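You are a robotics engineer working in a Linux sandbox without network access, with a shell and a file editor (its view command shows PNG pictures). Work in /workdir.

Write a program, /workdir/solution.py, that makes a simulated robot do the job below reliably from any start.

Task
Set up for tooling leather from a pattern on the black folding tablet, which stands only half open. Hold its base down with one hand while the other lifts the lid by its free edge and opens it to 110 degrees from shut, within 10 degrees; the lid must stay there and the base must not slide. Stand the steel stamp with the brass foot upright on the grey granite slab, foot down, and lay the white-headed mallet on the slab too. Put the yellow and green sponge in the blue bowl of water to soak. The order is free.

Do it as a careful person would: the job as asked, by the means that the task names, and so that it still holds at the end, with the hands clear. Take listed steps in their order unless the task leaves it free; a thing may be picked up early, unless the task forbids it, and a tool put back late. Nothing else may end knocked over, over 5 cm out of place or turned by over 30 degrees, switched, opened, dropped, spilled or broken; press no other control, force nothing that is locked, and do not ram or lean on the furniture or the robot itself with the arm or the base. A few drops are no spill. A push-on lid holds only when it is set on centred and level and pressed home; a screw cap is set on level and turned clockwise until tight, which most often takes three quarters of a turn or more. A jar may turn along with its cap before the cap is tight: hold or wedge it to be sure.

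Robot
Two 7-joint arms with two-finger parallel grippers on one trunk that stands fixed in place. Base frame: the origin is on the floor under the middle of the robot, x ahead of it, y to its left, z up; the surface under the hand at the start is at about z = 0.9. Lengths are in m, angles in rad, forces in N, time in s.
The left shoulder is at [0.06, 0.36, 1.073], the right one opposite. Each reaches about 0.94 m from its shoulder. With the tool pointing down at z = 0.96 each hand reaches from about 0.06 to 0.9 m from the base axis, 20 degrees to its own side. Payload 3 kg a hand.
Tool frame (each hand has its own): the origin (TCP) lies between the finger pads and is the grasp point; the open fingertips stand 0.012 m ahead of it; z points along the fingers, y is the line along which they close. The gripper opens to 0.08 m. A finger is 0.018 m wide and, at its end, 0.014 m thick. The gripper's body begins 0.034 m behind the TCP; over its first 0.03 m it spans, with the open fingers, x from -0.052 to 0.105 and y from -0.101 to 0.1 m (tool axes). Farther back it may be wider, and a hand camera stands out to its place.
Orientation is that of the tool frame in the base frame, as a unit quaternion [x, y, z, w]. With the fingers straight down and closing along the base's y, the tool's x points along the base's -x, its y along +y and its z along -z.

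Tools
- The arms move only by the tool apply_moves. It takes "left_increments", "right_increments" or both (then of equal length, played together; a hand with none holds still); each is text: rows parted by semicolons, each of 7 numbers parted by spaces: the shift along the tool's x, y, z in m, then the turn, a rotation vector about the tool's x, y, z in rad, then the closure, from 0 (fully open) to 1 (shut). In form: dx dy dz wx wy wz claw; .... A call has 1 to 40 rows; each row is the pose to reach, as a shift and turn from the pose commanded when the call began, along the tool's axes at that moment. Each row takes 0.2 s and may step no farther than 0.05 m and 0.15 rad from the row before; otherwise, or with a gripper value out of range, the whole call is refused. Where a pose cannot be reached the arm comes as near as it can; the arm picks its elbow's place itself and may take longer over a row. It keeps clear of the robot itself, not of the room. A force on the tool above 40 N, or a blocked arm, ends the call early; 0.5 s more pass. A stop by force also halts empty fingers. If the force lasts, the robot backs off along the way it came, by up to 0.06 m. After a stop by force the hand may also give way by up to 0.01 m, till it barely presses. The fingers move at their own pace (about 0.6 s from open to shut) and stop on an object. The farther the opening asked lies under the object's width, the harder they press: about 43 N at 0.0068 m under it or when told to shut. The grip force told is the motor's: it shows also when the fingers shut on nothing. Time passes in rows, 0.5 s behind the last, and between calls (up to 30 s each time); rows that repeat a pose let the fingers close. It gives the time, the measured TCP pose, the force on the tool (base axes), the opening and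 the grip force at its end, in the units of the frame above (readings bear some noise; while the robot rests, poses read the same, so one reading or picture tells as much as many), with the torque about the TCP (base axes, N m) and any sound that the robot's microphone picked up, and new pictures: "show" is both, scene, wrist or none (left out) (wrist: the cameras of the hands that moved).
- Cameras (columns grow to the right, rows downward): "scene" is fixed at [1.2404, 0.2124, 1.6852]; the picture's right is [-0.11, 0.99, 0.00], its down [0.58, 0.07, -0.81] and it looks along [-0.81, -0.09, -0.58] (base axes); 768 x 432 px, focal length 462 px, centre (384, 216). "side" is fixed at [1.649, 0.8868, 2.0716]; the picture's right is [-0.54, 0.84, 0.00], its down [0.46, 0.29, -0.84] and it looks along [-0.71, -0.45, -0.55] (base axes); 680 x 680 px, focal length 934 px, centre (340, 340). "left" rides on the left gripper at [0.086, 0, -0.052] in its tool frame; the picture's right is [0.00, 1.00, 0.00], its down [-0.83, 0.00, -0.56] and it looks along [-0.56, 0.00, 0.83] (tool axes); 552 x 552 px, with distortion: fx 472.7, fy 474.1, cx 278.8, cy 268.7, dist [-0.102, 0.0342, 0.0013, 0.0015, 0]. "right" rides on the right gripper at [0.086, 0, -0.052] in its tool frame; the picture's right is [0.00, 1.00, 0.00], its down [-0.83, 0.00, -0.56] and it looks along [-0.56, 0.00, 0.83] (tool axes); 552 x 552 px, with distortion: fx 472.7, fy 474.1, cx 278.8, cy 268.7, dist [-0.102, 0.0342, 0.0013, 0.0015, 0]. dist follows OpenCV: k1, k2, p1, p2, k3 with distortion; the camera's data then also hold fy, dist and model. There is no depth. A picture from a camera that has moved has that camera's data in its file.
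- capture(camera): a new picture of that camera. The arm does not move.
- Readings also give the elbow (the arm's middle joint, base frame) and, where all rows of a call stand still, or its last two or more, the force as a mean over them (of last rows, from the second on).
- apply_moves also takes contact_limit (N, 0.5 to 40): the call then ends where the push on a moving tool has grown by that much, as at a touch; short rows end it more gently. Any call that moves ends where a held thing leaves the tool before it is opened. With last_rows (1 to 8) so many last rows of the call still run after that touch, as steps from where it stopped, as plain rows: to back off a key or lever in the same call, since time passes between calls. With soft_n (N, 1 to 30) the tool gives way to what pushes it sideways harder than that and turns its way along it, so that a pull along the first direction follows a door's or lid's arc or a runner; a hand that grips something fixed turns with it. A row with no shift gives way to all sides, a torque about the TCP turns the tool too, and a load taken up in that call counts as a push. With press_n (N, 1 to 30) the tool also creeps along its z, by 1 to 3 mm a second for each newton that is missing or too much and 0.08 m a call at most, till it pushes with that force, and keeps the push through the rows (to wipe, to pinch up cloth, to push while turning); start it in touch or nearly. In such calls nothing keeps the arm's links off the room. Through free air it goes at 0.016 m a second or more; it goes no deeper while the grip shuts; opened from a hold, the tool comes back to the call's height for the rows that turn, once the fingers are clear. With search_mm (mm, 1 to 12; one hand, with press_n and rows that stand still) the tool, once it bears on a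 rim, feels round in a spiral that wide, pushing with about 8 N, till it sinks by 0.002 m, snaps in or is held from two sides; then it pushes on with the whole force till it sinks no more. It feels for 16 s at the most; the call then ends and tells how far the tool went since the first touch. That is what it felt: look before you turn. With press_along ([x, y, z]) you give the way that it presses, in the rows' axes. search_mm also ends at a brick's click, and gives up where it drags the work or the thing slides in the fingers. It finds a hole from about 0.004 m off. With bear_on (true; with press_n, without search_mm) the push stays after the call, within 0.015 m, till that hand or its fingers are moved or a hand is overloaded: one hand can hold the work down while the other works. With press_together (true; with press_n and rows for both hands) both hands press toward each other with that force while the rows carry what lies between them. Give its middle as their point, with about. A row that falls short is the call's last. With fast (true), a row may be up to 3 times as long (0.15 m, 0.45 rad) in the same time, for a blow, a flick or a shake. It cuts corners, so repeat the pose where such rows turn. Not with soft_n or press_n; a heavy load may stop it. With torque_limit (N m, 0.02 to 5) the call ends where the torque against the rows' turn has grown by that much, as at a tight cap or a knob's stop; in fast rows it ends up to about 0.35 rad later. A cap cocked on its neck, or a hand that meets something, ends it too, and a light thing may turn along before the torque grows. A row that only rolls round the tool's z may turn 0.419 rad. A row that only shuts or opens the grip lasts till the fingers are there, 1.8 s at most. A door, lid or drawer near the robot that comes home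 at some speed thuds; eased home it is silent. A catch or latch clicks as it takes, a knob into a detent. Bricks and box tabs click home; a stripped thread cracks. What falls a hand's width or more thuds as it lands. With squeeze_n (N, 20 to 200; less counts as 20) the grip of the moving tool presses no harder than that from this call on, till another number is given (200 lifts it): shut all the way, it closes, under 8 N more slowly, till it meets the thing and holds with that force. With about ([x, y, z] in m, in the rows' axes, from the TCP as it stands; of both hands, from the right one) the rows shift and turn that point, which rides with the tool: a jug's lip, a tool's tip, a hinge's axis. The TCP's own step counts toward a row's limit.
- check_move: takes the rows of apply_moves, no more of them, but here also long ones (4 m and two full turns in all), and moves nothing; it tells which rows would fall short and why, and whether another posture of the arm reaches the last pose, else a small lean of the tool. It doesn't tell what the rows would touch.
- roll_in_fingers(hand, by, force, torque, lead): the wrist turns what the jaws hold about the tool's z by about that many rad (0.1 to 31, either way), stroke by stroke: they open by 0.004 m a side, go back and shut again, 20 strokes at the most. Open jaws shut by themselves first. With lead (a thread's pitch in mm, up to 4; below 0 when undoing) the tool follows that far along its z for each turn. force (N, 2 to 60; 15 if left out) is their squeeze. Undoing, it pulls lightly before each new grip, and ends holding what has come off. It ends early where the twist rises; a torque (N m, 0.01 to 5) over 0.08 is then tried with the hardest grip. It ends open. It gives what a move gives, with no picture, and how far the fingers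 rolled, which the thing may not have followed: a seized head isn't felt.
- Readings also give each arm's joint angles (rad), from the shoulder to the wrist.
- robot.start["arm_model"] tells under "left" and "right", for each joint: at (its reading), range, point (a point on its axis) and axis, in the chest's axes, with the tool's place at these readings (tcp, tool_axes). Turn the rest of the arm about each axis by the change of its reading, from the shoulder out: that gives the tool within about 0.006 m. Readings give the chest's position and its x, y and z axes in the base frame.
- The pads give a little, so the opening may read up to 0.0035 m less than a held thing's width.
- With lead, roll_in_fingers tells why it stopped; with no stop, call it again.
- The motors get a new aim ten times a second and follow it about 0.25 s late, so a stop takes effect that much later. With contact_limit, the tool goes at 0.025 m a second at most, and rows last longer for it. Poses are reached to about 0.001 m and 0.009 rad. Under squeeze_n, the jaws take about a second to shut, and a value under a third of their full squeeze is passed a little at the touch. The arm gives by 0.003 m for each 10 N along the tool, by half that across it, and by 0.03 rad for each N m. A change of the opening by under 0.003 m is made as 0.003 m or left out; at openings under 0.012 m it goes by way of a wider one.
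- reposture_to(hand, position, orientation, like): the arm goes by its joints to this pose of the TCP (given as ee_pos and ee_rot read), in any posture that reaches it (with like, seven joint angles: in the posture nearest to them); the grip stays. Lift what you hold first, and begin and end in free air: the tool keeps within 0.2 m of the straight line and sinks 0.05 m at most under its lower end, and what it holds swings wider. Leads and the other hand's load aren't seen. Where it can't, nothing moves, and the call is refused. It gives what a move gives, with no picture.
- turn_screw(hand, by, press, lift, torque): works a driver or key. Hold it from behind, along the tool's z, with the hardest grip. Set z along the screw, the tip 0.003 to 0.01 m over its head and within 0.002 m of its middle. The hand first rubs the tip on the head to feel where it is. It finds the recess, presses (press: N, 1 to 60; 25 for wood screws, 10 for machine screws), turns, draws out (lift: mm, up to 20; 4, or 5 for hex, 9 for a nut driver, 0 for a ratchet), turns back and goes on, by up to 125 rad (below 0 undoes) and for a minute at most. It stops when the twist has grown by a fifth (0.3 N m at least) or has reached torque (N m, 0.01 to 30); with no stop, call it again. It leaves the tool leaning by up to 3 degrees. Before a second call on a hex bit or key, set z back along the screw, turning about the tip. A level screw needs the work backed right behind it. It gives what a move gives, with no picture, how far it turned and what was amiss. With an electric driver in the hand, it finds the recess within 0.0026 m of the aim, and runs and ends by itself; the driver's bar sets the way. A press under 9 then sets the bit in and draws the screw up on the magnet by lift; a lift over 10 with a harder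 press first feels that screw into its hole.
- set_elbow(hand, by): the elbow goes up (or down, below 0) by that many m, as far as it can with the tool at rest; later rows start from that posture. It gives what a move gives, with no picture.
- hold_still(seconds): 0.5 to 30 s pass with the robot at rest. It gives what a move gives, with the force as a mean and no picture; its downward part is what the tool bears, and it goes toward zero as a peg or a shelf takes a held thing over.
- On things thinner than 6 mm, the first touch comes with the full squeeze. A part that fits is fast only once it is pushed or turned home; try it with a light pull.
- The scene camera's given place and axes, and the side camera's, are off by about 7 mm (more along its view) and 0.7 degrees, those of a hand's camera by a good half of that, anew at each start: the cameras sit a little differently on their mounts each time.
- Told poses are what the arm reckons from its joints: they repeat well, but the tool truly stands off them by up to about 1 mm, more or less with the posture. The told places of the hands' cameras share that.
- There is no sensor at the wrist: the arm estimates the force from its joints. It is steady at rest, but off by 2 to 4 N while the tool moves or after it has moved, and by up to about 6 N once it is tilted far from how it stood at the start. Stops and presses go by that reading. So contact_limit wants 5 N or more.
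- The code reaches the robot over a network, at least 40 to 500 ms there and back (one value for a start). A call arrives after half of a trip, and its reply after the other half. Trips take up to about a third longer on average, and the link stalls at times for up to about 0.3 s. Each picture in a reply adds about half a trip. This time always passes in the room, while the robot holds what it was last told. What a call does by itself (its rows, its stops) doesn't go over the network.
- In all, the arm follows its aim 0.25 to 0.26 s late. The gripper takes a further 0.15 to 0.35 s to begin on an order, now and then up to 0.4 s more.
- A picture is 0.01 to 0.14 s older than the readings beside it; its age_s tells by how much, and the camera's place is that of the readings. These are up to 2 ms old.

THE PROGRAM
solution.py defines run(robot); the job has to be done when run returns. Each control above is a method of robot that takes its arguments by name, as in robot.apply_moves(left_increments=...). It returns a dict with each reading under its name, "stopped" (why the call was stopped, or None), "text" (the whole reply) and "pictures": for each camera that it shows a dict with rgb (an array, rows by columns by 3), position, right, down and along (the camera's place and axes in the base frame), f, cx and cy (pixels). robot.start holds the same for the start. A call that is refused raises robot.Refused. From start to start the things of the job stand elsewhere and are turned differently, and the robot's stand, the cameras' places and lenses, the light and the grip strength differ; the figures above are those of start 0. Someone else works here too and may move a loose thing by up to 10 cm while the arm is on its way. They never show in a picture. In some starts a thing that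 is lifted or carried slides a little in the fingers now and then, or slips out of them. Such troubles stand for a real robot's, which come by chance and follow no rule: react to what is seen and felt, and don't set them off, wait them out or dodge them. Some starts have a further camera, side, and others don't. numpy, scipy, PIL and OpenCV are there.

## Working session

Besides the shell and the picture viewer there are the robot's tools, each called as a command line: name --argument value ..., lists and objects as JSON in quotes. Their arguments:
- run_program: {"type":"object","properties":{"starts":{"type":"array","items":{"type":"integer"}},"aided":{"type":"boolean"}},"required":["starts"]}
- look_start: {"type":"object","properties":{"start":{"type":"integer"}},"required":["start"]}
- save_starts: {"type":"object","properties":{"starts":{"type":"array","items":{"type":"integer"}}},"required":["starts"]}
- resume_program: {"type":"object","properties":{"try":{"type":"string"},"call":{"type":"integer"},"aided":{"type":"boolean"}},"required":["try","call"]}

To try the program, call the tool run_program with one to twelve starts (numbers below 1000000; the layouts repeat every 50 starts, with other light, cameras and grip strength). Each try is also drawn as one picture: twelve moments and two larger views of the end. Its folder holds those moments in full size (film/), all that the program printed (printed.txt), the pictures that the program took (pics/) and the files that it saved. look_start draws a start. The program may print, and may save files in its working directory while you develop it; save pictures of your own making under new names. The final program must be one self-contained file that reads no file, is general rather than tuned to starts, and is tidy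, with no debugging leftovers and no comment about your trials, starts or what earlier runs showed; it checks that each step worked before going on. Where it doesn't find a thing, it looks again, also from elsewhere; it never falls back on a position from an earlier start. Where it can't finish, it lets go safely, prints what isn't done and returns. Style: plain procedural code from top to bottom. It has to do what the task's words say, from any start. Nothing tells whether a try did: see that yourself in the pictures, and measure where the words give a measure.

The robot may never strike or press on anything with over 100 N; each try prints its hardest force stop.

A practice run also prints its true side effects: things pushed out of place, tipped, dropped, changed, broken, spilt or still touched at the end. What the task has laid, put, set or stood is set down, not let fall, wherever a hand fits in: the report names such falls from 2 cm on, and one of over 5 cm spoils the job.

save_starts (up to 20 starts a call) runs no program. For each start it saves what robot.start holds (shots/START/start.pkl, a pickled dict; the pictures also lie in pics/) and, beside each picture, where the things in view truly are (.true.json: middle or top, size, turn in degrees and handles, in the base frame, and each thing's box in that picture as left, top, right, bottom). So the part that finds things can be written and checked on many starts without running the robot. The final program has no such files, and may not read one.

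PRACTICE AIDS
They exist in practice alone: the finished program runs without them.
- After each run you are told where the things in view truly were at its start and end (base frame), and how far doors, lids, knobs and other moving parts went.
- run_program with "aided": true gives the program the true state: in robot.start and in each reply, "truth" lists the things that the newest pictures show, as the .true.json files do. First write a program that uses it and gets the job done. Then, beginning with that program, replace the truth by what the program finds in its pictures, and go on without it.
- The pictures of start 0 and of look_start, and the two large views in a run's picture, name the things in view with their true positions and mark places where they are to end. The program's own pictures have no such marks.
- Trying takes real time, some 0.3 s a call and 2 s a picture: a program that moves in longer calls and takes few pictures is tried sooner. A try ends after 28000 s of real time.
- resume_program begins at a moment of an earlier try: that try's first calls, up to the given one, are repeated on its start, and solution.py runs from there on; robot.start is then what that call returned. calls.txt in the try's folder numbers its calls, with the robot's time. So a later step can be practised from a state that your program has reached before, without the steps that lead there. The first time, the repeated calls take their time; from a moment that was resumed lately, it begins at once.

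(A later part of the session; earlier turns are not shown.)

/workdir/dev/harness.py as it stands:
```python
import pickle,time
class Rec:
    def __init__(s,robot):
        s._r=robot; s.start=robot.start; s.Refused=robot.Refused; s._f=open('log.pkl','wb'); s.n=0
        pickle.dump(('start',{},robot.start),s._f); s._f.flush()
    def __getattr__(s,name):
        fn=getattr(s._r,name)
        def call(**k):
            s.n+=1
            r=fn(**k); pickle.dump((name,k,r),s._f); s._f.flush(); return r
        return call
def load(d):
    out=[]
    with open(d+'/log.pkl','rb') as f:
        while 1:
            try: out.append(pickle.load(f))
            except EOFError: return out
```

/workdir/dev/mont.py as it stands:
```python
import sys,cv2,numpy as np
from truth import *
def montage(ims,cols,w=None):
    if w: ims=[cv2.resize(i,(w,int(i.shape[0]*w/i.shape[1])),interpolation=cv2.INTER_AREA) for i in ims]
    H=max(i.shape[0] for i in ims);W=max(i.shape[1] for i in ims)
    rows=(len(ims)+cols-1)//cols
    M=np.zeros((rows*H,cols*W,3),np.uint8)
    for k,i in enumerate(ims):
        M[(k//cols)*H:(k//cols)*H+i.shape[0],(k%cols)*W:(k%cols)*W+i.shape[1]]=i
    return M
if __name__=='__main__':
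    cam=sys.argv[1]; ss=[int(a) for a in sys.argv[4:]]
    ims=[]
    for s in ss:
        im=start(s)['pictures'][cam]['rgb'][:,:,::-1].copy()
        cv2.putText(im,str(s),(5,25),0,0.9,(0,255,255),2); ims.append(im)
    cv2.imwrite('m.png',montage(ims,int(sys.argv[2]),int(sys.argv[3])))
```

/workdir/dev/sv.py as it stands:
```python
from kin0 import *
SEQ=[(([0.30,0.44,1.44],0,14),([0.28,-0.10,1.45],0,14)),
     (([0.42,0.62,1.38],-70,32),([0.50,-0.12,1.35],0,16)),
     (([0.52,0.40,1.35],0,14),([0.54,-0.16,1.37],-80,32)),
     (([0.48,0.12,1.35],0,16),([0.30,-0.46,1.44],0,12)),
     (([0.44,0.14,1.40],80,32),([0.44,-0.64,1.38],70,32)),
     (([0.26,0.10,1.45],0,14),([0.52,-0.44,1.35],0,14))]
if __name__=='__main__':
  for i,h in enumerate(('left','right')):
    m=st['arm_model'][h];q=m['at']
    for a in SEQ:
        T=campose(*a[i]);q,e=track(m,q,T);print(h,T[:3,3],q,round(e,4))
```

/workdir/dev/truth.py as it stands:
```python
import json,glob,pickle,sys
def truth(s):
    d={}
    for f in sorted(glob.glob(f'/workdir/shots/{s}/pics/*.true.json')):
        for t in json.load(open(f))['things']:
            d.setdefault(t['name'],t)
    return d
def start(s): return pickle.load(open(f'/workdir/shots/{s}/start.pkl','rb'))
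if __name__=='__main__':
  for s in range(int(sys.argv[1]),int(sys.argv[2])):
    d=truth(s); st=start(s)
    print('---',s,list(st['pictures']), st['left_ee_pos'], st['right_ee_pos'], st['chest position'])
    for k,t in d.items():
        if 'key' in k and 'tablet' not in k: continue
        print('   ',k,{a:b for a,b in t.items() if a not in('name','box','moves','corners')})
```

run_program --starts '[0,2,3,4,10,15,17,24,27,28,33,43]' --aided true

```text
start 0: the program ran to its end; ended at 18 s after 6 calls; force stops 0; side effects: none; picture: runs/005_start0/film.png
truly, at the start (base frame, m): keyboard tablet middle [0.4, -0.1, 0.913], turned -90.0 degrees; tablet lid middle [0.359, -0.1, 1.02], turned to 59.8 degrees (shut 0.0, open 126.0); rosette stamp middle [0.498, 0.124, 0.949], turned -2.0 degrees; granite tooling slab top [0.655, 0.275, 0.94], turned -90.0 degrees; tooling mallet middle [0.617, -0.171, 0.919], turned -67.0 degrees; casing sponge middle [0.298, -0.46, 0.916]; casing bowl middle [0.513, 0.534, 0.929], turned -172.0 degrees; command key middle [0.46, -0.152, 0.913], slid to -0.0 (shut 0.0, open 0.002); alt key middle [0.46, -0.171, 0.913], slid to -0.0 (shut 0.0, open 0.002); control key middle [0.46, -0.188, 0.913], slid to -0.0 (shut 0.0, open 0.002); function key middle [0.46, -0.205, 0.913], slid to -0.0 (shut 0.0, open 0.002); x key middle [0.442, -0.154, 0.913], slid to -0.0 (shut 0.0, open 0.002); space key middle [0.46, -0.099, 0.913], slid to -0.0 (shut 0.0, open 0.002); c key middle [0.442, -0.136, 0.913], slid to -0.0 (shut 0.0, open 0.002); z key middle [0.442, -0.171, 0.913], slid to -0.0 (shut 0.0, open 0.002); v key middle [0.442, -0.119, 0.913], slid to -0.0 (shut 0.0, open 0.002)
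truly, at the end (base frame, m): keyboard tablet middle [0.4, -0.1, 0.913], turned -90.0 degrees; tablet lid middle [0.359, -0.1, 1.02], turned to 59.8 degrees (shut 0.0, open 126.0); rosette stamp middle [0.498, 0.124, 0.949], turned -2.0 degrees; granite tooling slab top [0.655, 0.275, 0.94], turned -90.0 degrees; tooling mallet middle [0.617, -0.171, 0.919], turned -67.0 degrees; casing sponge middle [0.298, -0.46, 0.916]; casing bowl middle [0.513, 0.534, 0.929], turned -172.0 degrees; crystal stopper middle [0.782, -0.572, 1.107], turned -47.0 degrees; leather coaster middle [0.68, -0.467, 0.911], turned -90.0 degrees; crystal decanter middle [0.782, -0.572, 1.002], turned -47.0 degrees; cut glass tumbler middle [0.678, -0.674, 0.958], turned -69.0 degrees; leather bar mat middle [0.784, -0.571, 0.908], turned -90.0 degrees; leather coaster middle [0.68, -0.675, 0.911], turned -90.0 degrees; function key middle [0.46, -0.205, 0.913], slid to -0.0 (shut 0.0, open 0.002); cut glass tumbler middle [0.886, -0.468, 0.958], turned -87.0 degrees
truly, parts that move: tablet lid turns from 0 (shut) to 126 (open) degrees: 59.8 at the start, 59.8 to 59.8 on the way, 59.8 at the end; command key slides from 0 (shut) to 2 (open) mm: -0 at the start, -0 to -0 on the way, -0 at the end; alt key slides from 0 (shut) to 2 (open) mm: -0 at the start, -0 to -0 on the way, -0 at the end; control key slides from 0 (shut) to 2 (open) mm: -0 at the start, -0 to -0 on the way, -0 at the end; function key slides from 0 (shut) to 2 (open) mm: -0 at the start, -0 to -0 on the way, -0 at the end; x key slides from 0 (shut) to 2 (open) mm: -0 at the start, -0 to -0 on the way, -0 at the end; space key slides from 0 (shut) to 2 (open) mm: -0 at the start, -0 to -0 on the way, -0 at the end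; c key slides from 0 (shut) to 2 (open) mm: -0 at the start, -0 to -0 on the way, -0 at the end

start 2: the program ran to its end; ended at 18 s after 6 calls; force stops 0; side effects: none; picture: runs/005_start2/film.png
truly, at the start (base frame, m): keyboard tablet middle [0.381, -0.13, 0.913], turned 106.0 degrees; tablet lid middle [0.42, -0.119, 1.02], turned to 59.8 degrees (shut 0.0, open 126.0); rosette stamp middle [0.493, 0.177, 0.949], turned -119.0 degrees; granite tooling slab top [0.655, 0.275, 0.94], turned -90.0 degrees; tooling mallet middle [0.645, -0.146, 0.919], turned -98.0 degrees; casing sponge middle [0.428, -0.402, 0.916]; casing bowl middle [0.412, 0.54, 0.929], turned -135.0 degrees; next key middle [0.418, -0.155, 0.913], slid to -0.0 (shut 0.0, open 0.002); play key middle [0.414, -0.139, 0.913], slid to -0.0 (shut 0.0, open 0.002); granite tooling slab middle [0.655, 0.275, 0.92], turned -90.0 degrees; mute key middle [0.423, -0.172, 0.913], slid to -0.0 (shut 0.0, open 0.002); back key middle [0.409, -0.122, 0.913], slid to -0.0 (shut 0.0, open 0.002); quiet key middle [0.428, -0.189, 0.913], slid to -0.0 (shut 0.0, open 0.002); nine key middle [0.402, -0.158, 0.913], slid to -0.0 (shut 0.0, open 0.002); zero key middle [0.407, -0.174, 0.913], slid to -0.0 (shut 0.0, open 0.002); eight key middle [0.397, -0.141, 0.913], slid to -0.0 (shut 0.0, open 0.002)
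truly, at the end (base frame, m): keyboard tablet middle [0.381, -0.13, 0.913], turned 106.0 degrees; tablet lid middle [0.42, -0.119, 1.02], turned to 59.8 degrees (shut 0.0, open 126.0); rosette stamp middle [0.493, 0.177, 0.949], turned -119.0 degrees; granite tooling slab top [0.655, 0.275, 0.94], turned -90.0 degrees; tooling mallet middle [0.645, -0.146, 0.919], turned -98.0 degrees; casing sponge middle [0.428, -0.402, 0.916]; casing bowl middle [0.412, 0.54, 0.929], turned -135.0 degrees; crystal stopper middle [0.782, -0.572, 1.107], turned -47.0 degrees; leather coaster middle [0.681, -0.467, 0.911], turned -90.0 degrees; crystal decanter middle [0.782, -0.572, 1.002], turned -47.0 degrees; cut glass tumbler middle [0.678, -0.674, 0.958], turned -69.0 degrees; leather bar mat middle [0.785, -0.571, 0.908], turned -90.0 degrees; leather coaster middle [0.681, -0.675, 0.911], turned -90.0 degrees; lock key middle [0.438, -0.223, 0.913], slid to -0.0 (shut 0.0, open 0.002); delete key middle [0.421, -0.226, 0.913], slid to -0.0 (shut 0.0, open 0.002)
truly, parts that move: tablet lid turns from 0 (shut) to 126 (open) degrees: 59.8 at the start, 59.8 to 59.8 on the way, 59.8 at the end; next key slides from 0 (shut) to 2 (open) mm: -0 at the start, -0 to -0 on the way, -0 at the end; play key slides from 0 (shut) to 2 (open) mm: -0 at the start, -0 to -0 on the way, -0 at the end; mute key slides from 0 (shut) to 2 (open) mm: -0 at the start, -0 to -0 on the way, -0 at the end; back key slides from 0 (shut) to 2 (open) mm: -0 at the start, -0 to -0 on the way, -0 at the end; quiet key slides from 0 (shut) to 2 (open) mm: -0 at the start, -0 to -0 on the way, -0 at the end; nine key slides from 0 (shut) to 2 (open) mm: -0 at the start, -0 to -0 on the way, -0 at the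 end; zero key slides from 0 (shut) to 2 (open) mm: -0 at the start, -0 to -0 on the way, -0 at the end

start 3: the program ran to its end; ended at 19 s after 6 calls; force stops 0; side effects: none; picture: runs/005_start3/film.png
truly, at the start (base frame, m): keyboard tablet middle [0.37, -0.109, 0.913], turned -3.0 degrees; tablet lid middle [0.368, -0.15, 1.02], turned to 59.8 degrees (shut 0.0, open 126.0); rosette stamp middle [0.395, 0.046, 0.949], turned -65.0 degrees; granite tooling slab top [0.655, 0.275, 0.94], turned -90.0 degrees; tooling mallet middle [0.59, -0.131, 0.919], turned -91.0 degrees; casing sponge middle [0.404, -0.588, 0.916]; casing bowl middle [0.336, 0.531, 0.929], turned 146.0 degrees; two key middle [0.457, -0.126, 0.913], slid to -0.0 (shut 0.0, open 0.002); three key middle [0.44, -0.125, 0.913], slid to -0.0 (shut 0.0, open 0.002); four key middle [0.423, -0.124, 0.913], slid to -0.0 (shut 0.0, open 0.002); tab key middle [0.474, -0.109, 0.913], slid to -0.0 (shut 0.0, open 0.002); five key middle [0.406, -0.124, 0.913], slid to -0.0 (shut 0.0, open 0.002); q key middle [0.455, -0.108, 0.913], slid to -0.0 (shut 0.0, open 0.002); w key middle [0.437, -0.107, 0.913], slid to -0.0 (shut 0.0, open 0.002); six key middle [0.388, -0.123, 0.913], slid to -0.0 (shut 0.0, open 0.002); e key middle [0.42, -0.106, 0.913], slid to -0.0 (shut 0.0, open 0.002)
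truly, at the end (base frame, m): keyboard tablet middle [0.37, -0.109, 0.913], turned -3.0 degrees; tablet lid middle [0.368, -0.15, 1.02], turned to 59.8 degrees (shut 0.0, open 126.0); rosette stamp middle [0.395, 0.046, 0.949], turned -65.0 degrees; granite tooling slab top [0.655, 0.275, 0.94], turned -90.0 degrees; tooling mallet middle [0.59, -0.131, 0.919], turned -91.0 degrees; casing sponge middle [0.404, -0.588, 0.916]; casing bowl middle [0.336, 0.531, 0.929], turned 146.0 degrees; crystal stopper middle [0.782, -0.572, 1.107], turned -47.0 degrees; leather coaster middle [0.68, -0.467, 0.911], turned -90.0 degrees; crystal decanter middle [0.782, -0.572, 1.002], turned -47.0 degrees; cut glass tumbler middle [0.678, -0.674, 0.958], turned -69.0 degrees; leather bar mat middle [0.784, -0.571, 0.908], turned -90.0 degrees; leather coaster middle [0.68, -0.675, 0.911], turned -90.0 degrees; cut glass tumbler middle [0.886, -0.468, 0.958], turned -87.0 degrees
truly, parts that move: tablet lid turns from 0 (shut) to 126 (open) degrees: 59.8 at the start, 59.8 to 59.8 on the way, 59.8 at the end; two key slides from 0 (shut) to 2 (open) mm: -0 at the start, -0 to -0 on the way, -0 at the end; three key slides from 0 (shut) to 2 (open) mm: -0 at the start, -0 to -0 on the way, -0 at the end; four key slides from 0 (shut) to 2 (open) mm: -0 at the start, -0 to -0 on the way, -0 at the end; tab key slides from 0 (shut) to 2 (open) mm: -0 at the start, -0 to -0 on the way, -0 at the end; five key slides from 0 (shut) to 2 (open) mm: -0 at the start, -0 to -0 on the way, -0 at the end; q key slides from 0 (shut) to 2 (open) mm: -0 at the start, -0 to -0 on the way, -0 at the end; w key slides from 0 (shut) to 2 (open) mm: -0 at the start, -0 to -0 on the way, -0 at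 the end

start 4: the program ran to its end; ended at 17 s after 6 calls; force stops 0; side effects: none; picture: runs/005_start4/film.png
truly, at the start (base frame, m): keyboard tablet middle [0.425, 0.014, 0.913], turned -96.0 degrees; tablet lid middle [0.384, 0.018, 1.02], turned to 59.8 degrees (shut 0.0, open 126.0); rosette stamp middle [0.469, 0.203, 0.949], turned -32.0 degrees; granite tooling slab top [0.705, 0.325, 0.94], turned -90.0 degrees; tooling mallet middle [0.7, -0.09, 0.919], turned -49.0 degrees; casing sponge middle [0.41, -0.24, 0.916]; casing bowl middle [0.39, 0.469, 0.929], turned 52.0 degrees; function key middle [0.474, -0.097, 0.913], slid to -0.0 (shut 0.0, open 0.002); control key middle [0.476, -0.08, 0.913], slid to -0.0 (shut 0.0, open 0.002); alt key middle [0.477, -0.063, 0.913], slid to -0.0 (shut 0.0, open 0.002); shift key middle [0.457, -0.087, 0.913], slid to -0.0 (shut 0.0, open 0.002); command key middle [0.479, -0.044, 0.913], slid to -0.0 (shut 0.0, open 0.002); z key middle [0.459, -0.061, 0.913], slid to -0.0 (shut 0.0, open 0.002); caps key middle [0.438, -0.089, 0.913], slid to -0.0 (shut 0.0, open 0.002); x key middle [0.461, -0.044, 0.913], slid to -0.0 (shut 0.0, open 0.002); a key middle [0.44, -0.067, 0.913], slid to -0.0 (shut 0.0, open 0.002)
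truly, at the end (base frame, m): keyboard tablet middle [0.425, 0.014, 0.913], turned -96.0 degrees; tablet lid middle [0.384, 0.018, 1.02], turned to 59.8 degrees (shut 0.0, open 126.0); rosette stamp middle [0.469, 0.203, 0.949], turned -32.0 degrees; granite tooling slab top [0.705, 0.325, 0.94], turned -90.0 degrees; tooling mallet middle [0.7, -0.09, 0.919], turned -49.0 degrees; casing sponge middle [0.41, -0.24, 0.916]; casing bowl middle [0.39, 0.469, 0.929], turned 52.0 degrees; crystal stopper middle [0.832, -0.522, 1.107], turned -47.0 degrees; leather coaster middle [0.73, -0.417, 0.911], turned -90.0 degrees; crystal decanter middle [0.832, -0.522, 1.002], turned -47.0 degrees; cut glass tumbler middle [0.728, -0.624, 0.958], turned -69.0 degrees; leather coaster middle [0.73, -0.625, 0.911], turned -90.0 degrees; leather bar mat middle [0.834, -0.521, 0.908], turned -90.0 degrees
truly, parts that move: tablet lid turns from 0 (shut) to 126 (open) degrees: 59.8 at the start, 59.8 to 59.8 on the way, 59.8 at the end; function key slides from 0 (shut) to 2 (open) mm: -0 at the start, -0 to -0 on the way, -0 at the end; control key slides from 0 (shut) to 2 (open) mm: -0 at the start, -0 to -0 on the way, -0 at the end; alt key slides from 0 (shut) to 2 (open) mm: -0 at the start, -0 to -0 on the way, -0 at the end; shift key slides from 0 (shut) to 2 (open) mm: -0 at the start, -0 to -0 on the way, -0 at the end; command key slides from 0 (shut) to 2 (open) mm: -0 at the start, -0 to -0 on the way, -0 at the end; z key slides from 0 (shut) to 2 (open) mm: -0 at the start, -0 to -0 on the way, -0 at the end; caps key slides from 0 (shut) to 2 (open) mm: -0 at the start, -0 to -0 on the way, -0 at the end

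start 10: the program ran to its end; ended at 22 s after 6 calls; force stops 0; side effects: none; picture: runs/005_start10/film.png
truly, at the start (base frame, m): keyboard tablet middle [0.385, -0.134, 0.913], turned -87.0 degrees; tablet lid middle [0.344, -0.136, 1.02], turned to 59.8 degrees (shut 0.0, open 126.0); rosette stamp middle [0.51, 0.17, 0.949], turned 21.0 degrees; granite tooling slab top [0.655, 0.225, 0.94], turned -90.0 degrees; tooling mallet middle [0.666, -0.25, 0.919], turned 0.0 degrees; casing sponge middle [0.38, -0.576, 0.916]; casing bowl middle [0.383, 0.118, 0.929], turned -164.0 degrees; forward arrow key middle [0.439, -0.026, 0.913], slid to -0.0 (shut 0.0, open 0.002); slash key middle [0.421, -0.029, 0.913], slid to -0.0 (shut 0.0, open 0.002); granite tooling slab middle [0.655, 0.225, 0.92], turned -90.0 degrees; enter key middle [0.403, -0.034, 0.913], slid to -0.0 (shut 0.0, open 0.002); close bracket key middle [0.384, -0.029, 0.913], slid to -0.0 (shut 0.0, open 0.002); down arrow key middle [0.44, -0.043, 0.913], slid to -0.0 (shut 0.0, open 0.002); up arrow key middle [0.422, -0.048, 0.913], slid to -0.0 (shut 0.0, open 0.002); delete key middle [0.366, -0.032, 0.913], slid to -0.0 (shut 0.0, open 0.002); felt buffing block middle [0.625, 0.015, 0.916], turned -15.0 degrees
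truly, at the end (base frame, m): keyboard tablet middle [0.385, -0.134, 0.913], turned -87.0 degrees; tablet lid middle [0.344, -0.136, 1.02], turned to 59.8 degrees (shut 0.0, open 126.0); rosette stamp middle [0.51, 0.17, 0.949], turned 21.0 degrees; granite tooling slab top [0.655, 0.225, 0.94], turned -90.0 degrees; tooling mallet middle [0.666, -0.25, 0.919], turned 0.0 degrees; casing sponge middle [0.38, -0.576, 0.916]; casing bowl middle [0.383, 0.118, 0.929], turned -164.0 degrees; crystal stopper middle [0.782, -0.622, 1.107], turned -47.0 degrees; leather coaster middle [0.681, -0.517, 0.911], turned -90.0 degrees; crystal decanter middle [0.782, -0.622, 1.002], turned -47.0 degrees; function key middle [0.451, -0.235, 0.913], slid to -0.0 (shut 0.0, open 0.002); control key middle [0.45, -0.218, 0.913], slid to -0.0 (shut 0.0, open 0.002); shift key middle [0.433, -0.228, 0.913], slid to -0.0 (shut 0.0, open 0.002); caps key middle [0.415, -0.233, 0.913], slid to -0.0 (shut 0.0, open 0.002); cut glass tumbler middle [0.678, -0.724, 0.958], turned -69.0 degrees
truly, parts that move: tablet lid turns from 0 (shut) to 126 (open) degrees: 59.8 at the start, 59.8 to 59.8 on the way, 59.8 at the end; forward arrow key slides from 0 (shut) to 2 (open) mm: -0 at the start, -0 to -0 on the way, -0 at the end; slash key slides from 0 (shut) to 2 (open) mm: -0 at the start, -0 to -0 on the way, -0 at the end; enter key slides from 0 (shut) to 2 (open) mm: -0 at the start, -0 to -0 on the way, -0 at the end; close bracket key slides from 0 (shut) to 2 (open) mm: -0 at the start, -0 to -0 on the way, -0 at the end; down arrow key slides from 0 (shut) to 2 (open) mm: -0 at the start, -0 to -0 on the way, -0 at the end; up arrow key slides from 0 (shut) to 2 (open) mm: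 -0 at the start, -0 to -0 on the way, -0 at the end; delete key slides from 0 (shut) to 2 (open) mm: -0 at the start, -0 to -0 on the way, -0 at the end

start 15: the program ran to its end; ended at 18 s after 6 calls; force stops 0; side effects: none; picture: runs/005_start15/film.png
truly, at the start (base frame, m): keyboard tablet middle [0.5, -0.174, 0.913], turned 33.0 degrees; tablet lid middle [0.522, -0.208, 1.02], turned to 59.8 degrees (shut 0.0, open 126.0); rosette stamp middle [0.382, 0.345, 0.949], turned 171.0 degrees; granite tooling slab top [0.755, 0.275, 0.94], turned -90.0 degrees; tooling mallet middle [0.736, -0.189, 0.919], turned 89.0 degrees; casing sponge middle [0.604, -0.475, 0.916]; casing bowl middle [0.494, 0.174, 0.929], turned -49.0 degrees; four key middle [0.552, -0.155, 0.913], slid to -0.0 (shut 0.0, open 0.002); t key middle [0.51, -0.161, 0.913], slid to -0.0 (shut 0.0, open 0.002); three key middle [0.566, -0.146, 0.913], slid to -0.0 (shut 0.0, open 0.002); two key middle [0.581, -0.137, 0.913], slid to -0.0 (shut 0.0, open 0.002); enter key middle [0.404, -0.208, 0.913], slid to -0.0 (shut 0.0, open 0.002); d key middle [0.525, -0.13, 0.913], slid to -0.0 (shut 0.0, open 0.002); q key middle [0.568, -0.123, 0.913], slid to -0.0 (shut 0.0, open 0.002); one key middle [0.595, -0.127, 0.913], slid to -0.0 (shut 0.0, open 0.002); s key middle [0.539, -0.12, 0.913], slid to -0.0 (shut 0.0, open 0.002)
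truly, at the end (base frame, m): keyboard tablet middle [0.5, -0.174, 0.913], turned 33.0 degrees; tablet lid middle [0.522, -0.208, 1.02], turned to 59.8 degrees (shut 0.0, open 126.0); rosette stamp middle [0.382, 0.345, 0.949], turned 171.0 degrees; granite tooling slab top [0.755, 0.275, 0.94], turned -90.0 degrees; tooling mallet middle [0.736, -0.189, 0.919], turned 89.0 degrees; casing sponge middle [0.604, -0.475, 0.916]; casing bowl middle [0.494, 0.174, 0.929], turned -49.0 degrees; crystal stopper middle [0.882, -0.572, 1.107], turned -47.0 degrees; leather coaster middle [0.78, -0.467, 0.911], turned -90.0 degrees; quiet key middle [0.457, -0.236, 0.913], slid to -0.0 (shut 0.0, open 0.002); loud key middle [0.443, -0.246, 0.913], slid to -0.0 (shut 0.0, open 0.002); mute key middle [0.472, -0.227, 0.913], slid to -0.0 (shut 0.0, open 0.002); lock key middle [0.428, -0.255, 0.913], slid to -0.0 (shut 0.0, open 0.002); next key middle [0.487, -0.217, 0.913], slid to -0.0 (shut 0.0, open 0.002); play key middle [0.501, -0.208, 0.913], slid to -0.0 (shut 0.0, open 0.002); back key middle [0.516, -0.198, 0.913], slid to -0.0 (shut 0.0, open 0.002)
truly, parts that move: tablet lid turns from 0 (shut) to 126 (open) degrees: 59.8 at the start, 59.8 to 59.8 on the way, 59.8 at the end; four key slides from 0 (shut) to 2 (open) mm: -0 at the start, -0 to -0 on the way, -0 at the end; t key slides from 0 (shut) to 2 (open) mm: -0 at the start, -0 to -0 on the way, -0 at the end; three key slides from 0 (shut) to 2 (open) mm: -0 at the start, -0 to -0 on the way, -0 at the end; two key slides from 0 (shut) to 2 (open) mm: -0 at the start, -0 to -0 on the way, -0 at the end; enter key slides from 0 (shut) to 2 (open) mm: -0 at the start, -0 to -0 on the way, -0 at the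 end; d key slides from 0 (shut) to 2 (open) mm: -0 at the start, -0 to -0 on the way, -0 at the end; q key slides from 0 (shut) to 2 (open) mm: -0 at the start, -0 to -0 on the way, -0 at the end

start 17: the program ran to its end; ended at 18 s after 6 calls; force stops 0; side effects: none; picture: runs/005_start17/film.png
truly, at the start (base frame, m): keyboard tablet middle [0.478, 0.017, 0.913], turned 82.0 degrees; tablet lid middle [0.519, 0.011, 1.02], turned to 59.8 degrees (shut 0.0, open 126.0); rosette stamp middle [0.394, 0.36, 0.949], turned 40.0 degrees; granite tooling slab top [0.755, 0.375, 0.94], turned -90.0 degrees; tooling mallet middle [0.715, -0.085, 0.919], turned -94.0 degrees; casing sponge middle [0.564, -0.509, 0.916]; casing bowl middle [0.523, 0.453, 0.929], turned -59.0 degrees; delete key middle [0.476, -0.087, 0.913], slid to -0.0 (shut 0.0, open 0.002); equals key middle [0.478, -0.068, 0.913], slid to -0.0 (shut 0.0, open 0.002); open bracket key middle [0.46, -0.069, 0.913], slid to -0.0 (shut 0.0, open 0.002); close bracket key middle [0.458, -0.086, 0.913], slid to -0.0 (shut 0.0, open 0.002); minus key middle [0.481, -0.051, 0.913], slid to -0.0 (shut 0.0, open 0.002); p key middle [0.462, -0.052, 0.913], slid to -0.0 (shut 0.0, open 0.002); enter key middle [0.44, -0.077, 0.913], slid to -0.0 (shut 0.0, open 0.002); semicolon key middle [0.444, -0.054, 0.913], slid to -0.0 (shut 0.0, open 0.002); mute key middle [0.499, -0.039, 0.913], slid to -0.0 (shut 0.0, open 0.002)
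truly, at the end (base frame, m): keyboard tablet middle [0.478, 0.017, 0.913], turned 82.0 degrees; tablet lid middle [0.519, 0.011, 1.02], turned to 59.8 degrees (shut 0.0, open 126.0); rosette stamp middle [0.394, 0.36, 0.949], turned 40.0 degrees; granite tooling slab top [0.755, 0.375, 0.94], turned -90.0 degrees; tooling mallet middle [0.715, -0.085, 0.919], turned -94.0 degrees; casing sponge middle [0.564, -0.509, 0.916]; casing bowl middle [0.523, 0.453, 0.929], turned -59.0 degrees; crystal stopper middle [0.882, -0.472, 1.107], turned -47.0 degrees; cut glass tumbler middle [0.778, -0.574, 0.958], turned -69.0 degrees; leather coaster middle [0.781, -0.367, 0.911], turned -90.0 degrees; crystal decanter middle [0.882, -0.472, 1.002], turned -47.0 degrees; leather coaster middle [0.781, -0.575, 0.911], turned -90.0 degrees
truly, parts that move: tablet lid turns from 0 (shut) to 126 (open) degrees: 59.8 at the start, 59.8 to 59.8 on the way, 59.8 at the end; delete key slides from 0 (shut) to 2 (open) mm: -0 at the start, -0 to -0 on the way, -0 at the end; equals key slides from 0 (shut) to 2 (open) mm: -0 at the start, -0 to -0 on the way, -0 at the end; open bracket key slides from 0 (shut) to 2 (open) mm: -0 at the start, -0 to -0 on the way, -0 at the end; close bracket key slides from 0 (shut) to 2 (open) mm: -0 at the start, -0 to -0 on the way, -0 at the end; minus key slides from 0 (shut) to 2 (open) mm: -0 at the start, -0 to -0 on the way, -0 at the end; p key slides from 0 (shut) to 2 (open) mm: -0 at the start, -0 to -0 on the way, -0 at the end; enter key slides from 0 (shut) to 2 (open) mm: -0 at the start, -0 to -0 on the way, -0 at the end

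start 24: the program ran to its end; ended at 22 s after 6 calls; force stops 0; side effects: none; picture: runs/005_start24/film.png
truly, at the start (base frame, m): keyboard tablet middle [0.413, -0.043, 0.913], turned 170.0 degrees; tablet lid middle [0.42, -0.003, 1.02], turned to 59.8 degrees (shut 0.0, open 126.0); rosette stamp middle [0.306, 0.26, 0.949], turned 92.0 degrees; granite tooling slab top [0.655, 0.275, 0.94], turned -90.0 degrees; tooling mallet middle [0.727, -0.201, 0.919], turned -93.0 degrees; casing sponge middle [0.507, -0.37, 0.916]; casing bowl middle [0.366, 0.532, 0.929], turned -127.0 degrees; forward arrow key middle [0.506, -0.121, 0.913], slid to -0.0 (shut 0.0, open 0.002); slash key middle [0.507, -0.102, 0.913], slid to -0.0 (shut 0.0, open 0.002); down arrow key middle [0.489, -0.118, 0.913], slid to -0.0 (shut 0.0, open 0.002); enter key middle [0.506, -0.084, 0.913], slid to -0.0 (shut 0.0, open 0.002); up arrow key middle [0.488, -0.099, 0.913], slid to -0.0 (shut 0.0, open 0.002); backward arrow key middle [0.472, -0.115, 0.913], slid to -0.0 (shut 0.0, open 0.002); close bracket key middle [0.515, -0.067, 0.913], slid to -0.0 (shut 0.0, open 0.002); semicolon key middle [0.483, -0.08, 0.913], slid to -0.0 (shut 0.0, open 0.002); dot key middle [0.471, -0.096, 0.913], slid to -0.0 (shut 0.0, open 0.002)
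truly, at the end (base frame, m): keyboard tablet middle [0.413, -0.043, 0.913], turned 170.0 degrees; tablet lid middle [0.42, -0.003, 1.02], turned to 59.8 degrees (shut 0.0, open 126.0); rosette stamp middle [0.306, 0.26, 0.949], turned 92.0 degrees; granite tooling slab top [0.655, 0.275, 0.94], turned -90.0 degrees; tooling mallet middle [0.727, -0.201, 0.919], turned -93.0 degrees; casing sponge middle [0.507, -0.37, 0.916]; casing bowl middle [0.366, 0.532, 0.929], turned -127.0 degrees; crystal stopper middle [0.782, -0.572, 1.107], turned -47.0 degrees; leather coaster middle [0.681, -0.467, 0.911], turned -90.0 degrees; crystal decanter middle [0.782, -0.572, 1.002], turned -47.0 degrees; cut glass tumbler middle [0.678, -0.674, 0.958], turned -69.0 degrees; leather bar mat middle [0.785, -0.571, 0.908], turned -90.0 degrees; leather coaster middle [0.681, -0.675, 0.911], turned -90.0 degrees
truly, parts that move: tablet lid turns from 0 (shut) to 126 (open) degrees: 59.8 at the start, 59.8 to 59.8 on the way, 59.8 at the end; forward arrow key slides from 0 (shut) to 2 (open) mm: -0 at the start, -0 to -0 on the way, -0 at the end; slash key slides from 0 (shut) to 2 (open) mm: -0 at the start, -0 to -0 on the way, -0 at the end; down arrow key slides from 0 (shut) to 2 (open) mm: -0 at the start, -0 to -0 on the way, -0 at the end; enter key slides from 0 (shut) to 2 (open) mm: -0 at the start, -0 to -0 on the way, -0 at the end; up arrow key slides from 0 (shut) to 2 (open) mm: -0 at the start, -0 to -0 on the way, -0 at the end; backward arrow key slides from 0 (shut) to 2 (open) mm: -0 at the start, -0 to -0 on the way, -0 at the end; close bracket key slides from 0 (shut) to 2 (open) mm: -0 at the start, -0 to -0 on the way, -0 at the end

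start 27: the program ran to its end; ended at 18 s after 6 calls; force stops 0; side effects: none; picture: runs/005_start27/film.png
truly, at the start (base frame, m): keyboard tablet middle [0.4, -0.15, 0.913], turned -90.0 degrees; tablet lid middle [0.359, -0.15, 1.02], turned to 59.8 degrees (shut 0.0, open 126.0); rosette stamp middle [0.405, 0.027, 0.949], turned -160.0 degrees; granite tooling slab top [0.655, 0.225, 0.94], turned -90.0 degrees; tooling mallet middle [0.69, -0.222, 0.919], turned 73.0 degrees; casing sponge middle [0.312, -0.37, 0.916]; casing bowl middle [0.395, 0.324, 0.929], turned -89.0 degrees; crystal stopper middle [0.782, -0.622, 1.107], turned -47.0 degrees; function key middle [0.46, -0.255, 0.913], slid to -0.0 (shut 0.0, open 0.002); control key middle [0.46, -0.238, 0.913], slid to -0.0 (shut 0.0, open 0.002); shift key middle [0.442, -0.247, 0.913], slid to -0.0 (shut 0.0, open 0.002); alt key middle [0.46, -0.221, 0.913], slid to -0.0 (shut 0.0, open 0.002); caps key middle [0.424, -0.251, 0.913], slid to -0.0 (shut 0.0, open 0.002); z key middle [0.442, -0.221, 0.913], slid to -0.0 (shut 0.0, open 0.002); command key middle [0.46, -0.202, 0.913], slid to -0.0 (shut 0.0, open 0.002); a key middle [0.424, -0.229, 0.913], slid to -0.0 (shut 0.0, open 0.002)
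truly, at the end (base frame, m): keyboard tablet middle [0.4, -0.15, 0.913], turned -90.0 degrees; tablet lid middle [0.359, -0.15, 1.02], turned to 59.8 degrees (shut 0.0, open 126.0); rosette stamp middle [0.405, 0.027, 0.949], turned -160.0 degrees; granite tooling slab top [0.655, 0.225, 0.94], turned -90.0 degrees; tooling mallet middle [0.69, -0.222, 0.919], turned 73.0 degrees; casing sponge middle [0.312, -0.37, 0.916]; casing bowl middle [0.395, 0.324, 0.929], turned -89.0 degrees; crystal stopper middle [0.782, -0.622, 1.107], turned -47.0 degrees; leather coaster middle [0.681, -0.517, 0.911], turned -90.0 degrees; crystal decanter middle [0.782, -0.622, 1.002], turned -47.0 degrees; function key middle [0.46, -0.255, 0.913], slid to -0.0 (shut 0.0, open 0.002); control key middle [0.46, -0.238, 0.913], slid to -0.0 (shut 0.0, open 0.002); shift key middle [0.442, -0.247, 0.913], slid to -0.0 (shut 0.0, open 0.002); caps key middle [0.424, -0.251, 0.913], slid to -0.0 (shut 0.0, open 0.002); alt key middle [0.46, -0.221, 0.913], slid to -0.0 (shut 0.0, open 0.002); tab key middle [0.406, -0.253, 0.913], slid to -0.0 (shut 0.0, open 0.002)
truly, parts that move: tablet lid turns from 0 (shut) to 126 (open) degrees: 59.8 at the start, 59.8 to 59.8 on the way, 59.8 at the end; function key slides from 0 (shut) to 2 (open) mm: -0 at the start, -0 to -0 on the way, -0 at the end; control key slides from 0 (shut) to 2 (open) mm: -0 at the start, -0 to -0 on the way, -0 at the end; shift key slides from 0 (shut) to 2 (open) mm: -0 at the start, -0 to -0 on the way, -0 at the end; alt key slides from 0 (shut) to 2 (open) mm: -0 at the start, -0 to -0 on the way, -0 at the end; caps key slides from 0 (shut) to 2 (open) mm: -0 at the start, -0 to -0 on the way, -0 at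 the end; z key slides from 0 (shut) to 2 (open) mm: -0 at the start, -0 to -0 on the way, -0 at the end; command key slides from 0 (shut) to 2 (open) mm: -0 at the start, -0 to -0 on the way, -0 at the end

start 28: the program ran to its end; ended at 19 s after 6 calls; force stops 0; side effects: none; picture: runs/005_start28/film.png
truly, at the start (base frame, m): keyboard tablet middle [0.44, -0.148, 0.913], turned -91.0 degrees; tablet lid middle [0.399, -0.148, 1.02], turned to 59.8 degrees (shut 0.0, open 126.0); rosette stamp middle [0.465, 0.046, 0.949], turned -144.0 degrees; granite tooling slab top [0.705, 0.275, 0.94], turned -90.0 degrees; tooling mallet middle [0.716, -0.2, 0.919], turned 0.0 degrees; casing sponge middle [0.36, -0.366, 0.916]; casing bowl middle [0.384, 0.185, 0.929], turned -155.0 degrees; function key middle [0.499, -0.254, 0.913], slid to -0.0 (shut 0.0, open 0.002); control key middle [0.499, -0.237, 0.913], slid to -0.0 (shut 0.0, open 0.002); shift key middle [0.481, -0.245, 0.913], slid to -0.0 (shut 0.0, open 0.002); caps key middle [0.463, -0.249, 0.913], slid to -0.0 (shut 0.0, open 0.002); alt key middle [0.499, -0.22, 0.913], slid to -0.0 (shut 0.0, open 0.002); z key middle [0.481, -0.219, 0.913], slid to -0.0 (shut 0.0, open 0.002); a key middle [0.463, -0.228, 0.913], slid to -0.0 (shut 0.0, open 0.002); tab key middle [0.444, -0.252, 0.913], slid to -0.0 (shut 0.0, open 0.002); felt buffing block middle [0.675, 0.065, 0.916], turned -15.0 degrees
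truly, at the end (base frame, m): keyboard tablet middle [0.44, -0.148, 0.913], turned -91.0 degrees; tablet lid middle [0.399, -0.148, 1.02], turned to 59.8 degrees (shut 0.0, open 126.0); rosette stamp middle [0.465, 0.046, 0.949], turned -144.0 degrees; granite tooling slab top [0.705, 0.275, 0.94], turned -90.0 degrees; tooling mallet middle [0.716, -0.2, 0.919], turned 0.0 degrees; casing sponge middle [0.36, -0.366, 0.916]; casing bowl middle [0.384, 0.185, 0.929], turned -155.0 degrees; crystal stopper middle [0.832, -0.572, 1.107], turned -47.0 degrees; leather coaster middle [0.73, -0.467, 0.911], turned -90.0 degrees; crystal decanter middle [0.832, -0.572, 1.002], turned -47.0 degrees; function key middle [0.499, -0.254, 0.913], slid to -0.0 (shut 0.0, open 0.002); control key middle [0.499, -0.237, 0.913], slid to -0.0 (shut 0.0, open 0.002); shift key middle [0.481, -0.245, 0.913], slid to -0.0 (shut 0.0, open 0.002); caps key middle [0.463, -0.249, 0.913], slid to -0.0 (shut 0.0, open 0.002); tab key middle [0.444, -0.252, 0.913], slid to -0.0 (shut 0.0, open 0.002); alt key middle [0.499, -0.22, 0.913], slid to -0.0 (shut 0.0, open 0.002)
truly, parts that move: tablet lid turns from 0 (shut) to 126 (open) degrees: 59.8 at the start, 59.8 to 59.8 on the way, 59.8 at the end; function key slides from 0 (shut) to 2 (open) mm: -0 at the start, -0 to -0 on the way, -0 at the end; control key slides from 0 (shut) to 2 (open) mm: -0 at the start, -0 to -0 on the way, -0 at the end; shift key slides from 0 (shut) to 2 (open) mm: -0 at the start, -0 to -0 on the way, -0 at the end; caps key slides from 0 (shut) to 2 (open) mm: -0 at the start, -0 to -0 on the way, -0 at the end; alt key slides from 0 (shut) to 2 (open) mm: -0 at the start, -0 to -0 on the way, -0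 at the end; z key slides from 0 (shut) to 2 (open) mm: -0 at the start, -0 to -0 on the way, -0 at the end; a key slides from 0 (shut) to 2 (open) mm: -0 at the start, -0 to -0 on the way, -0 at the end

start 33: the program ran to its end; ended at 18 s after 6 calls; force stops 0; side effects: none; picture: runs/005_start33/film.png
truly, at the start (base frame, m): keyboard tablet middle [0.4, -0.15, 0.913], turned -90.0 degrees; tablet lid middle [0.359, -0.15, 1.02], turned to 59.8 degrees (shut 0.0, open 126.0); rosette stamp middle [0.337, 0.268, 0.949], turned -123.0 degrees; granite tooling slab top [0.655, 0.225, 0.94], turned -90.0 degrees; tooling mallet middle [0.652, -0.217, 0.919], turned 42.0 degrees; casing sponge middle [0.489, -0.582, 0.916]; casing bowl middle [0.426, 0.5, 0.929], turned -60.0 degrees; control key middle [0.46, -0.238, 0.913], slid to -0.0 (shut 0.0, open 0.002); alt key middle [0.46, -0.221, 0.913], slid to -0.0 (shut 0.0, open 0.002); function key middle [0.46, -0.255, 0.913], slid to -0.0 (shut 0.0, open 0.002); command key middle [0.46, -0.202, 0.913], slid to -0.0 (shut 0.0, open 0.002); shift key middle [0.442, -0.247, 0.913], slid to -0.0 (shut 0.0, open 0.002); z key middle [0.442, -0.221, 0.913], slid to -0.0 (shut 0.0, open 0.002); x key middle [0.442, -0.204, 0.913], slid to -0.0 (shut 0.0, open 0.002); c key middle [0.442, -0.186, 0.913], slid to -0.0 (shut 0.0, open 0.002); a key middle [0.424, -0.229, 0.913], slid to -0.0 (shut 0.0, open 0.002)
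truly, at the end (base frame, m): keyboard tablet middle [0.4, -0.15, 0.913], turned -90.0 degrees; tablet lid middle [0.359, -0.15, 1.02], turned to 59.8 degrees (shut 0.0, open 126.0); rosette stamp middle [0.337, 0.268, 0.949], turned -123.0 degrees; granite tooling slab top [0.655, 0.225, 0.94], turned -90.0 degrees; tooling mallet middle [0.652, -0.217, 0.919], turned 42.0 degrees; casing sponge middle [0.489, -0.582, 0.916]; casing bowl middle [0.426, 0.5, 0.929], turned -60.0 degrees; crystal stopper middle [0.782, -0.622, 1.107], turned -47.0 degrees; leather coaster middle [0.681, -0.517, 0.911], turned -90.0 degrees; crystal decanter middle [0.782, -0.622, 1.002], turned -47.0 degrees; function key middle [0.46, -0.255, 0.913], slid to -0.0 (shut 0.0, open 0.002); control key middle [0.46, -0.238, 0.913], slid to -0.0 (shut 0.0, open 0.002); shift key middle [0.442, -0.247, 0.913], slid to -0.0 (shut 0.0, open 0.002); caps key middle [0.424, -0.251, 0.913], slid to -0.0 (shut 0.0, open 0.002); alt key middle [0.46, -0.221, 0.913], slid to -0.0 (shut 0.0, open 0.002); tab key middle [0.406, -0.253, 0.913], slid to -0.0 (shut 0.0, open 0.002)
truly, parts that move: tablet lid turns from 0 (shut) to 126 (open) degrees: 59.8 at the start, 59.8 to 59.8 on the way, 59.8 at the end; control key slides from 0 (shut) to 2 (open) mm: -0 at the start, -0 to -0 on the way, -0 at the end; alt key slides from 0 (shut) to 2 (open) mm: -0 at the start, -0 to -0 on the way, -0 at the end; function key slides from 0 (shut) to 2 (open) mm: -0 at the start, -0 to -0 on the way, -0 at the end; command key slides from 0 (shut) to 2 (open) mm: -0 at the start, -0 to -0 on the way, -0 at the end; shift key slides from 0 (shut) to 2 (open) mm: -0 at the start, -0 to -0 on the way, -0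 at the end; z key slides from 0 (shut) to 2 (open) mm: -0 at the start, -0 to -0 on the way, -0 at the end; x key slides from 0 (shut) to 2 (open) mm: -0 at the start, -0 to -0 on the way, -0 at the end

start 43: the program ran to its end; ended at 17 s after 6 calls; force stops 0; side effects: none; picture: runs/005_start43/film.png
truly, at the start (base frame, m): keyboard tablet middle [0.327, -0.134, 0.913], turned 169.0 degrees; tablet lid middle [0.335, -0.094, 1.02], turned to 59.8 degrees (shut 0.0, open 126.0); rosette stamp middle [0.35, 0.28, 0.949], turned -80.0 degrees; granite tooling slab top [0.605, 0.325, 0.94], turned -90.0 degrees; tooling mallet middle [0.632, -0.161, 0.919], turned 107.0 degrees; casing sponge middle [0.277, -0.555, 0.916]; casing bowl middle [0.33, 0.541, 0.929], turned 55.0 degrees
truly, at the end (base frame, m): keyboard tablet middle [0.327, -0.134, 0.913], turned 169.0 degrees; tablet lid middle [0.335, -0.094, 1.02], turned to 59.8 degrees (shut 0.0, open 126.0); rosette stamp middle [0.35, 0.28, 0.949], turned -80.0 degrees; granite tooling slab top [0.605, 0.325, 0.94], turned -90.0 degrees; tooling mallet middle [0.632, -0.161, 0.919], turned 107.0 degrees; casing sponge middle [0.277, -0.555, 0.916]; casing bowl middle [0.33, 0.541, 0.929], turned 55.0 degrees; crystal stopper middle [0.732, -0.522, 1.107], turned -47.0 degrees; crystal decanter middle [0.732, -0.522, 1.002], turned -47.0 degrees; leather coaster middle [0.631, -0.417, 0.911], turned -90.0 degrees; cut glass tumbler middle [0.628, -0.624, 0.958], turned -69.0 degrees; leather bar mat middle [0.735, -0.521, 0.908], turned -90.0 degrees; leather coaster middle [0.631, -0.625, 0.911], turned -90.0 degrees; cut glass tumbler middle [0.836, -0.418,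 0.958], turned -87.0 degrees; glass craft board middle [0.805, -0.529, 0.902], turned -90.0 degrees; leather coaster middle [0.839, -0.417, 0.911], turned -90.0 degrees
truly, parts that move: tablet lid turns from 0 (shut) to 126 (open) degrees: 59.8 at the start, 59.8 to 59.8 on the way, 59.8 at the end; delete key slides from 0 (shut) to 2 (open) mm: -0 at the start, -0 to -0 on the way, -0 at the end; close bracket key slides from 0 (shut) to 2 (open) mm: -0 at the start, -0 to -0 on the way, -0 at the end; equals key slides from 0 (shut) to 2 (open) mm: -0 at the start, -0 to -0 on the way, -0 at the end; enter key slides from 0 (shut) to 2 (open) mm: -0 at the start, -0 to -0 on the way, -0 at the end; open bracket key slides from 0 (shut) to 2 (open) mm: -0 at the start, -0 to -0 on the way, -0 at the end; slash key slides from 0 (shut) to 2 (open) mm: -0 at the start, -0 to -0 on the way, -0 at the end; minus key slides from 0 (shut) to 2 (open) mm: -0 at the start, -0 to -0 on the way, -0 at the end
```

```bash
ls /workdir/runs
```

```text
004_start0
005_start0
005_start10
005_start15
005_start17
005_start2
005_start24
005_start27
005_start28
005_start3
005_start33
005_start4
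005_start43
```

```bash
cd /workdir/dev
python3 -c "
from mont import *
from harness import load
L=load('../runs/005_start28')
ims=[r['pictures'][h]['rgb'][:,:,::-1] for h in ('left','right') for _,_,r in L[1:]]
cv2.imwrite('m.png',montage(ims,4,420))
ims=[]
for s in (0,2,3,4,10,15,17,24,27,28,33,43):
    L=load('../runs/005_start%d'%s); ims.append(L[2][2]['pictures']['right']['rgb'][:,:,::-1])
cv2.imwrite('m2.png',montage(ims,4,420))
"
```

```text
(no output)
```

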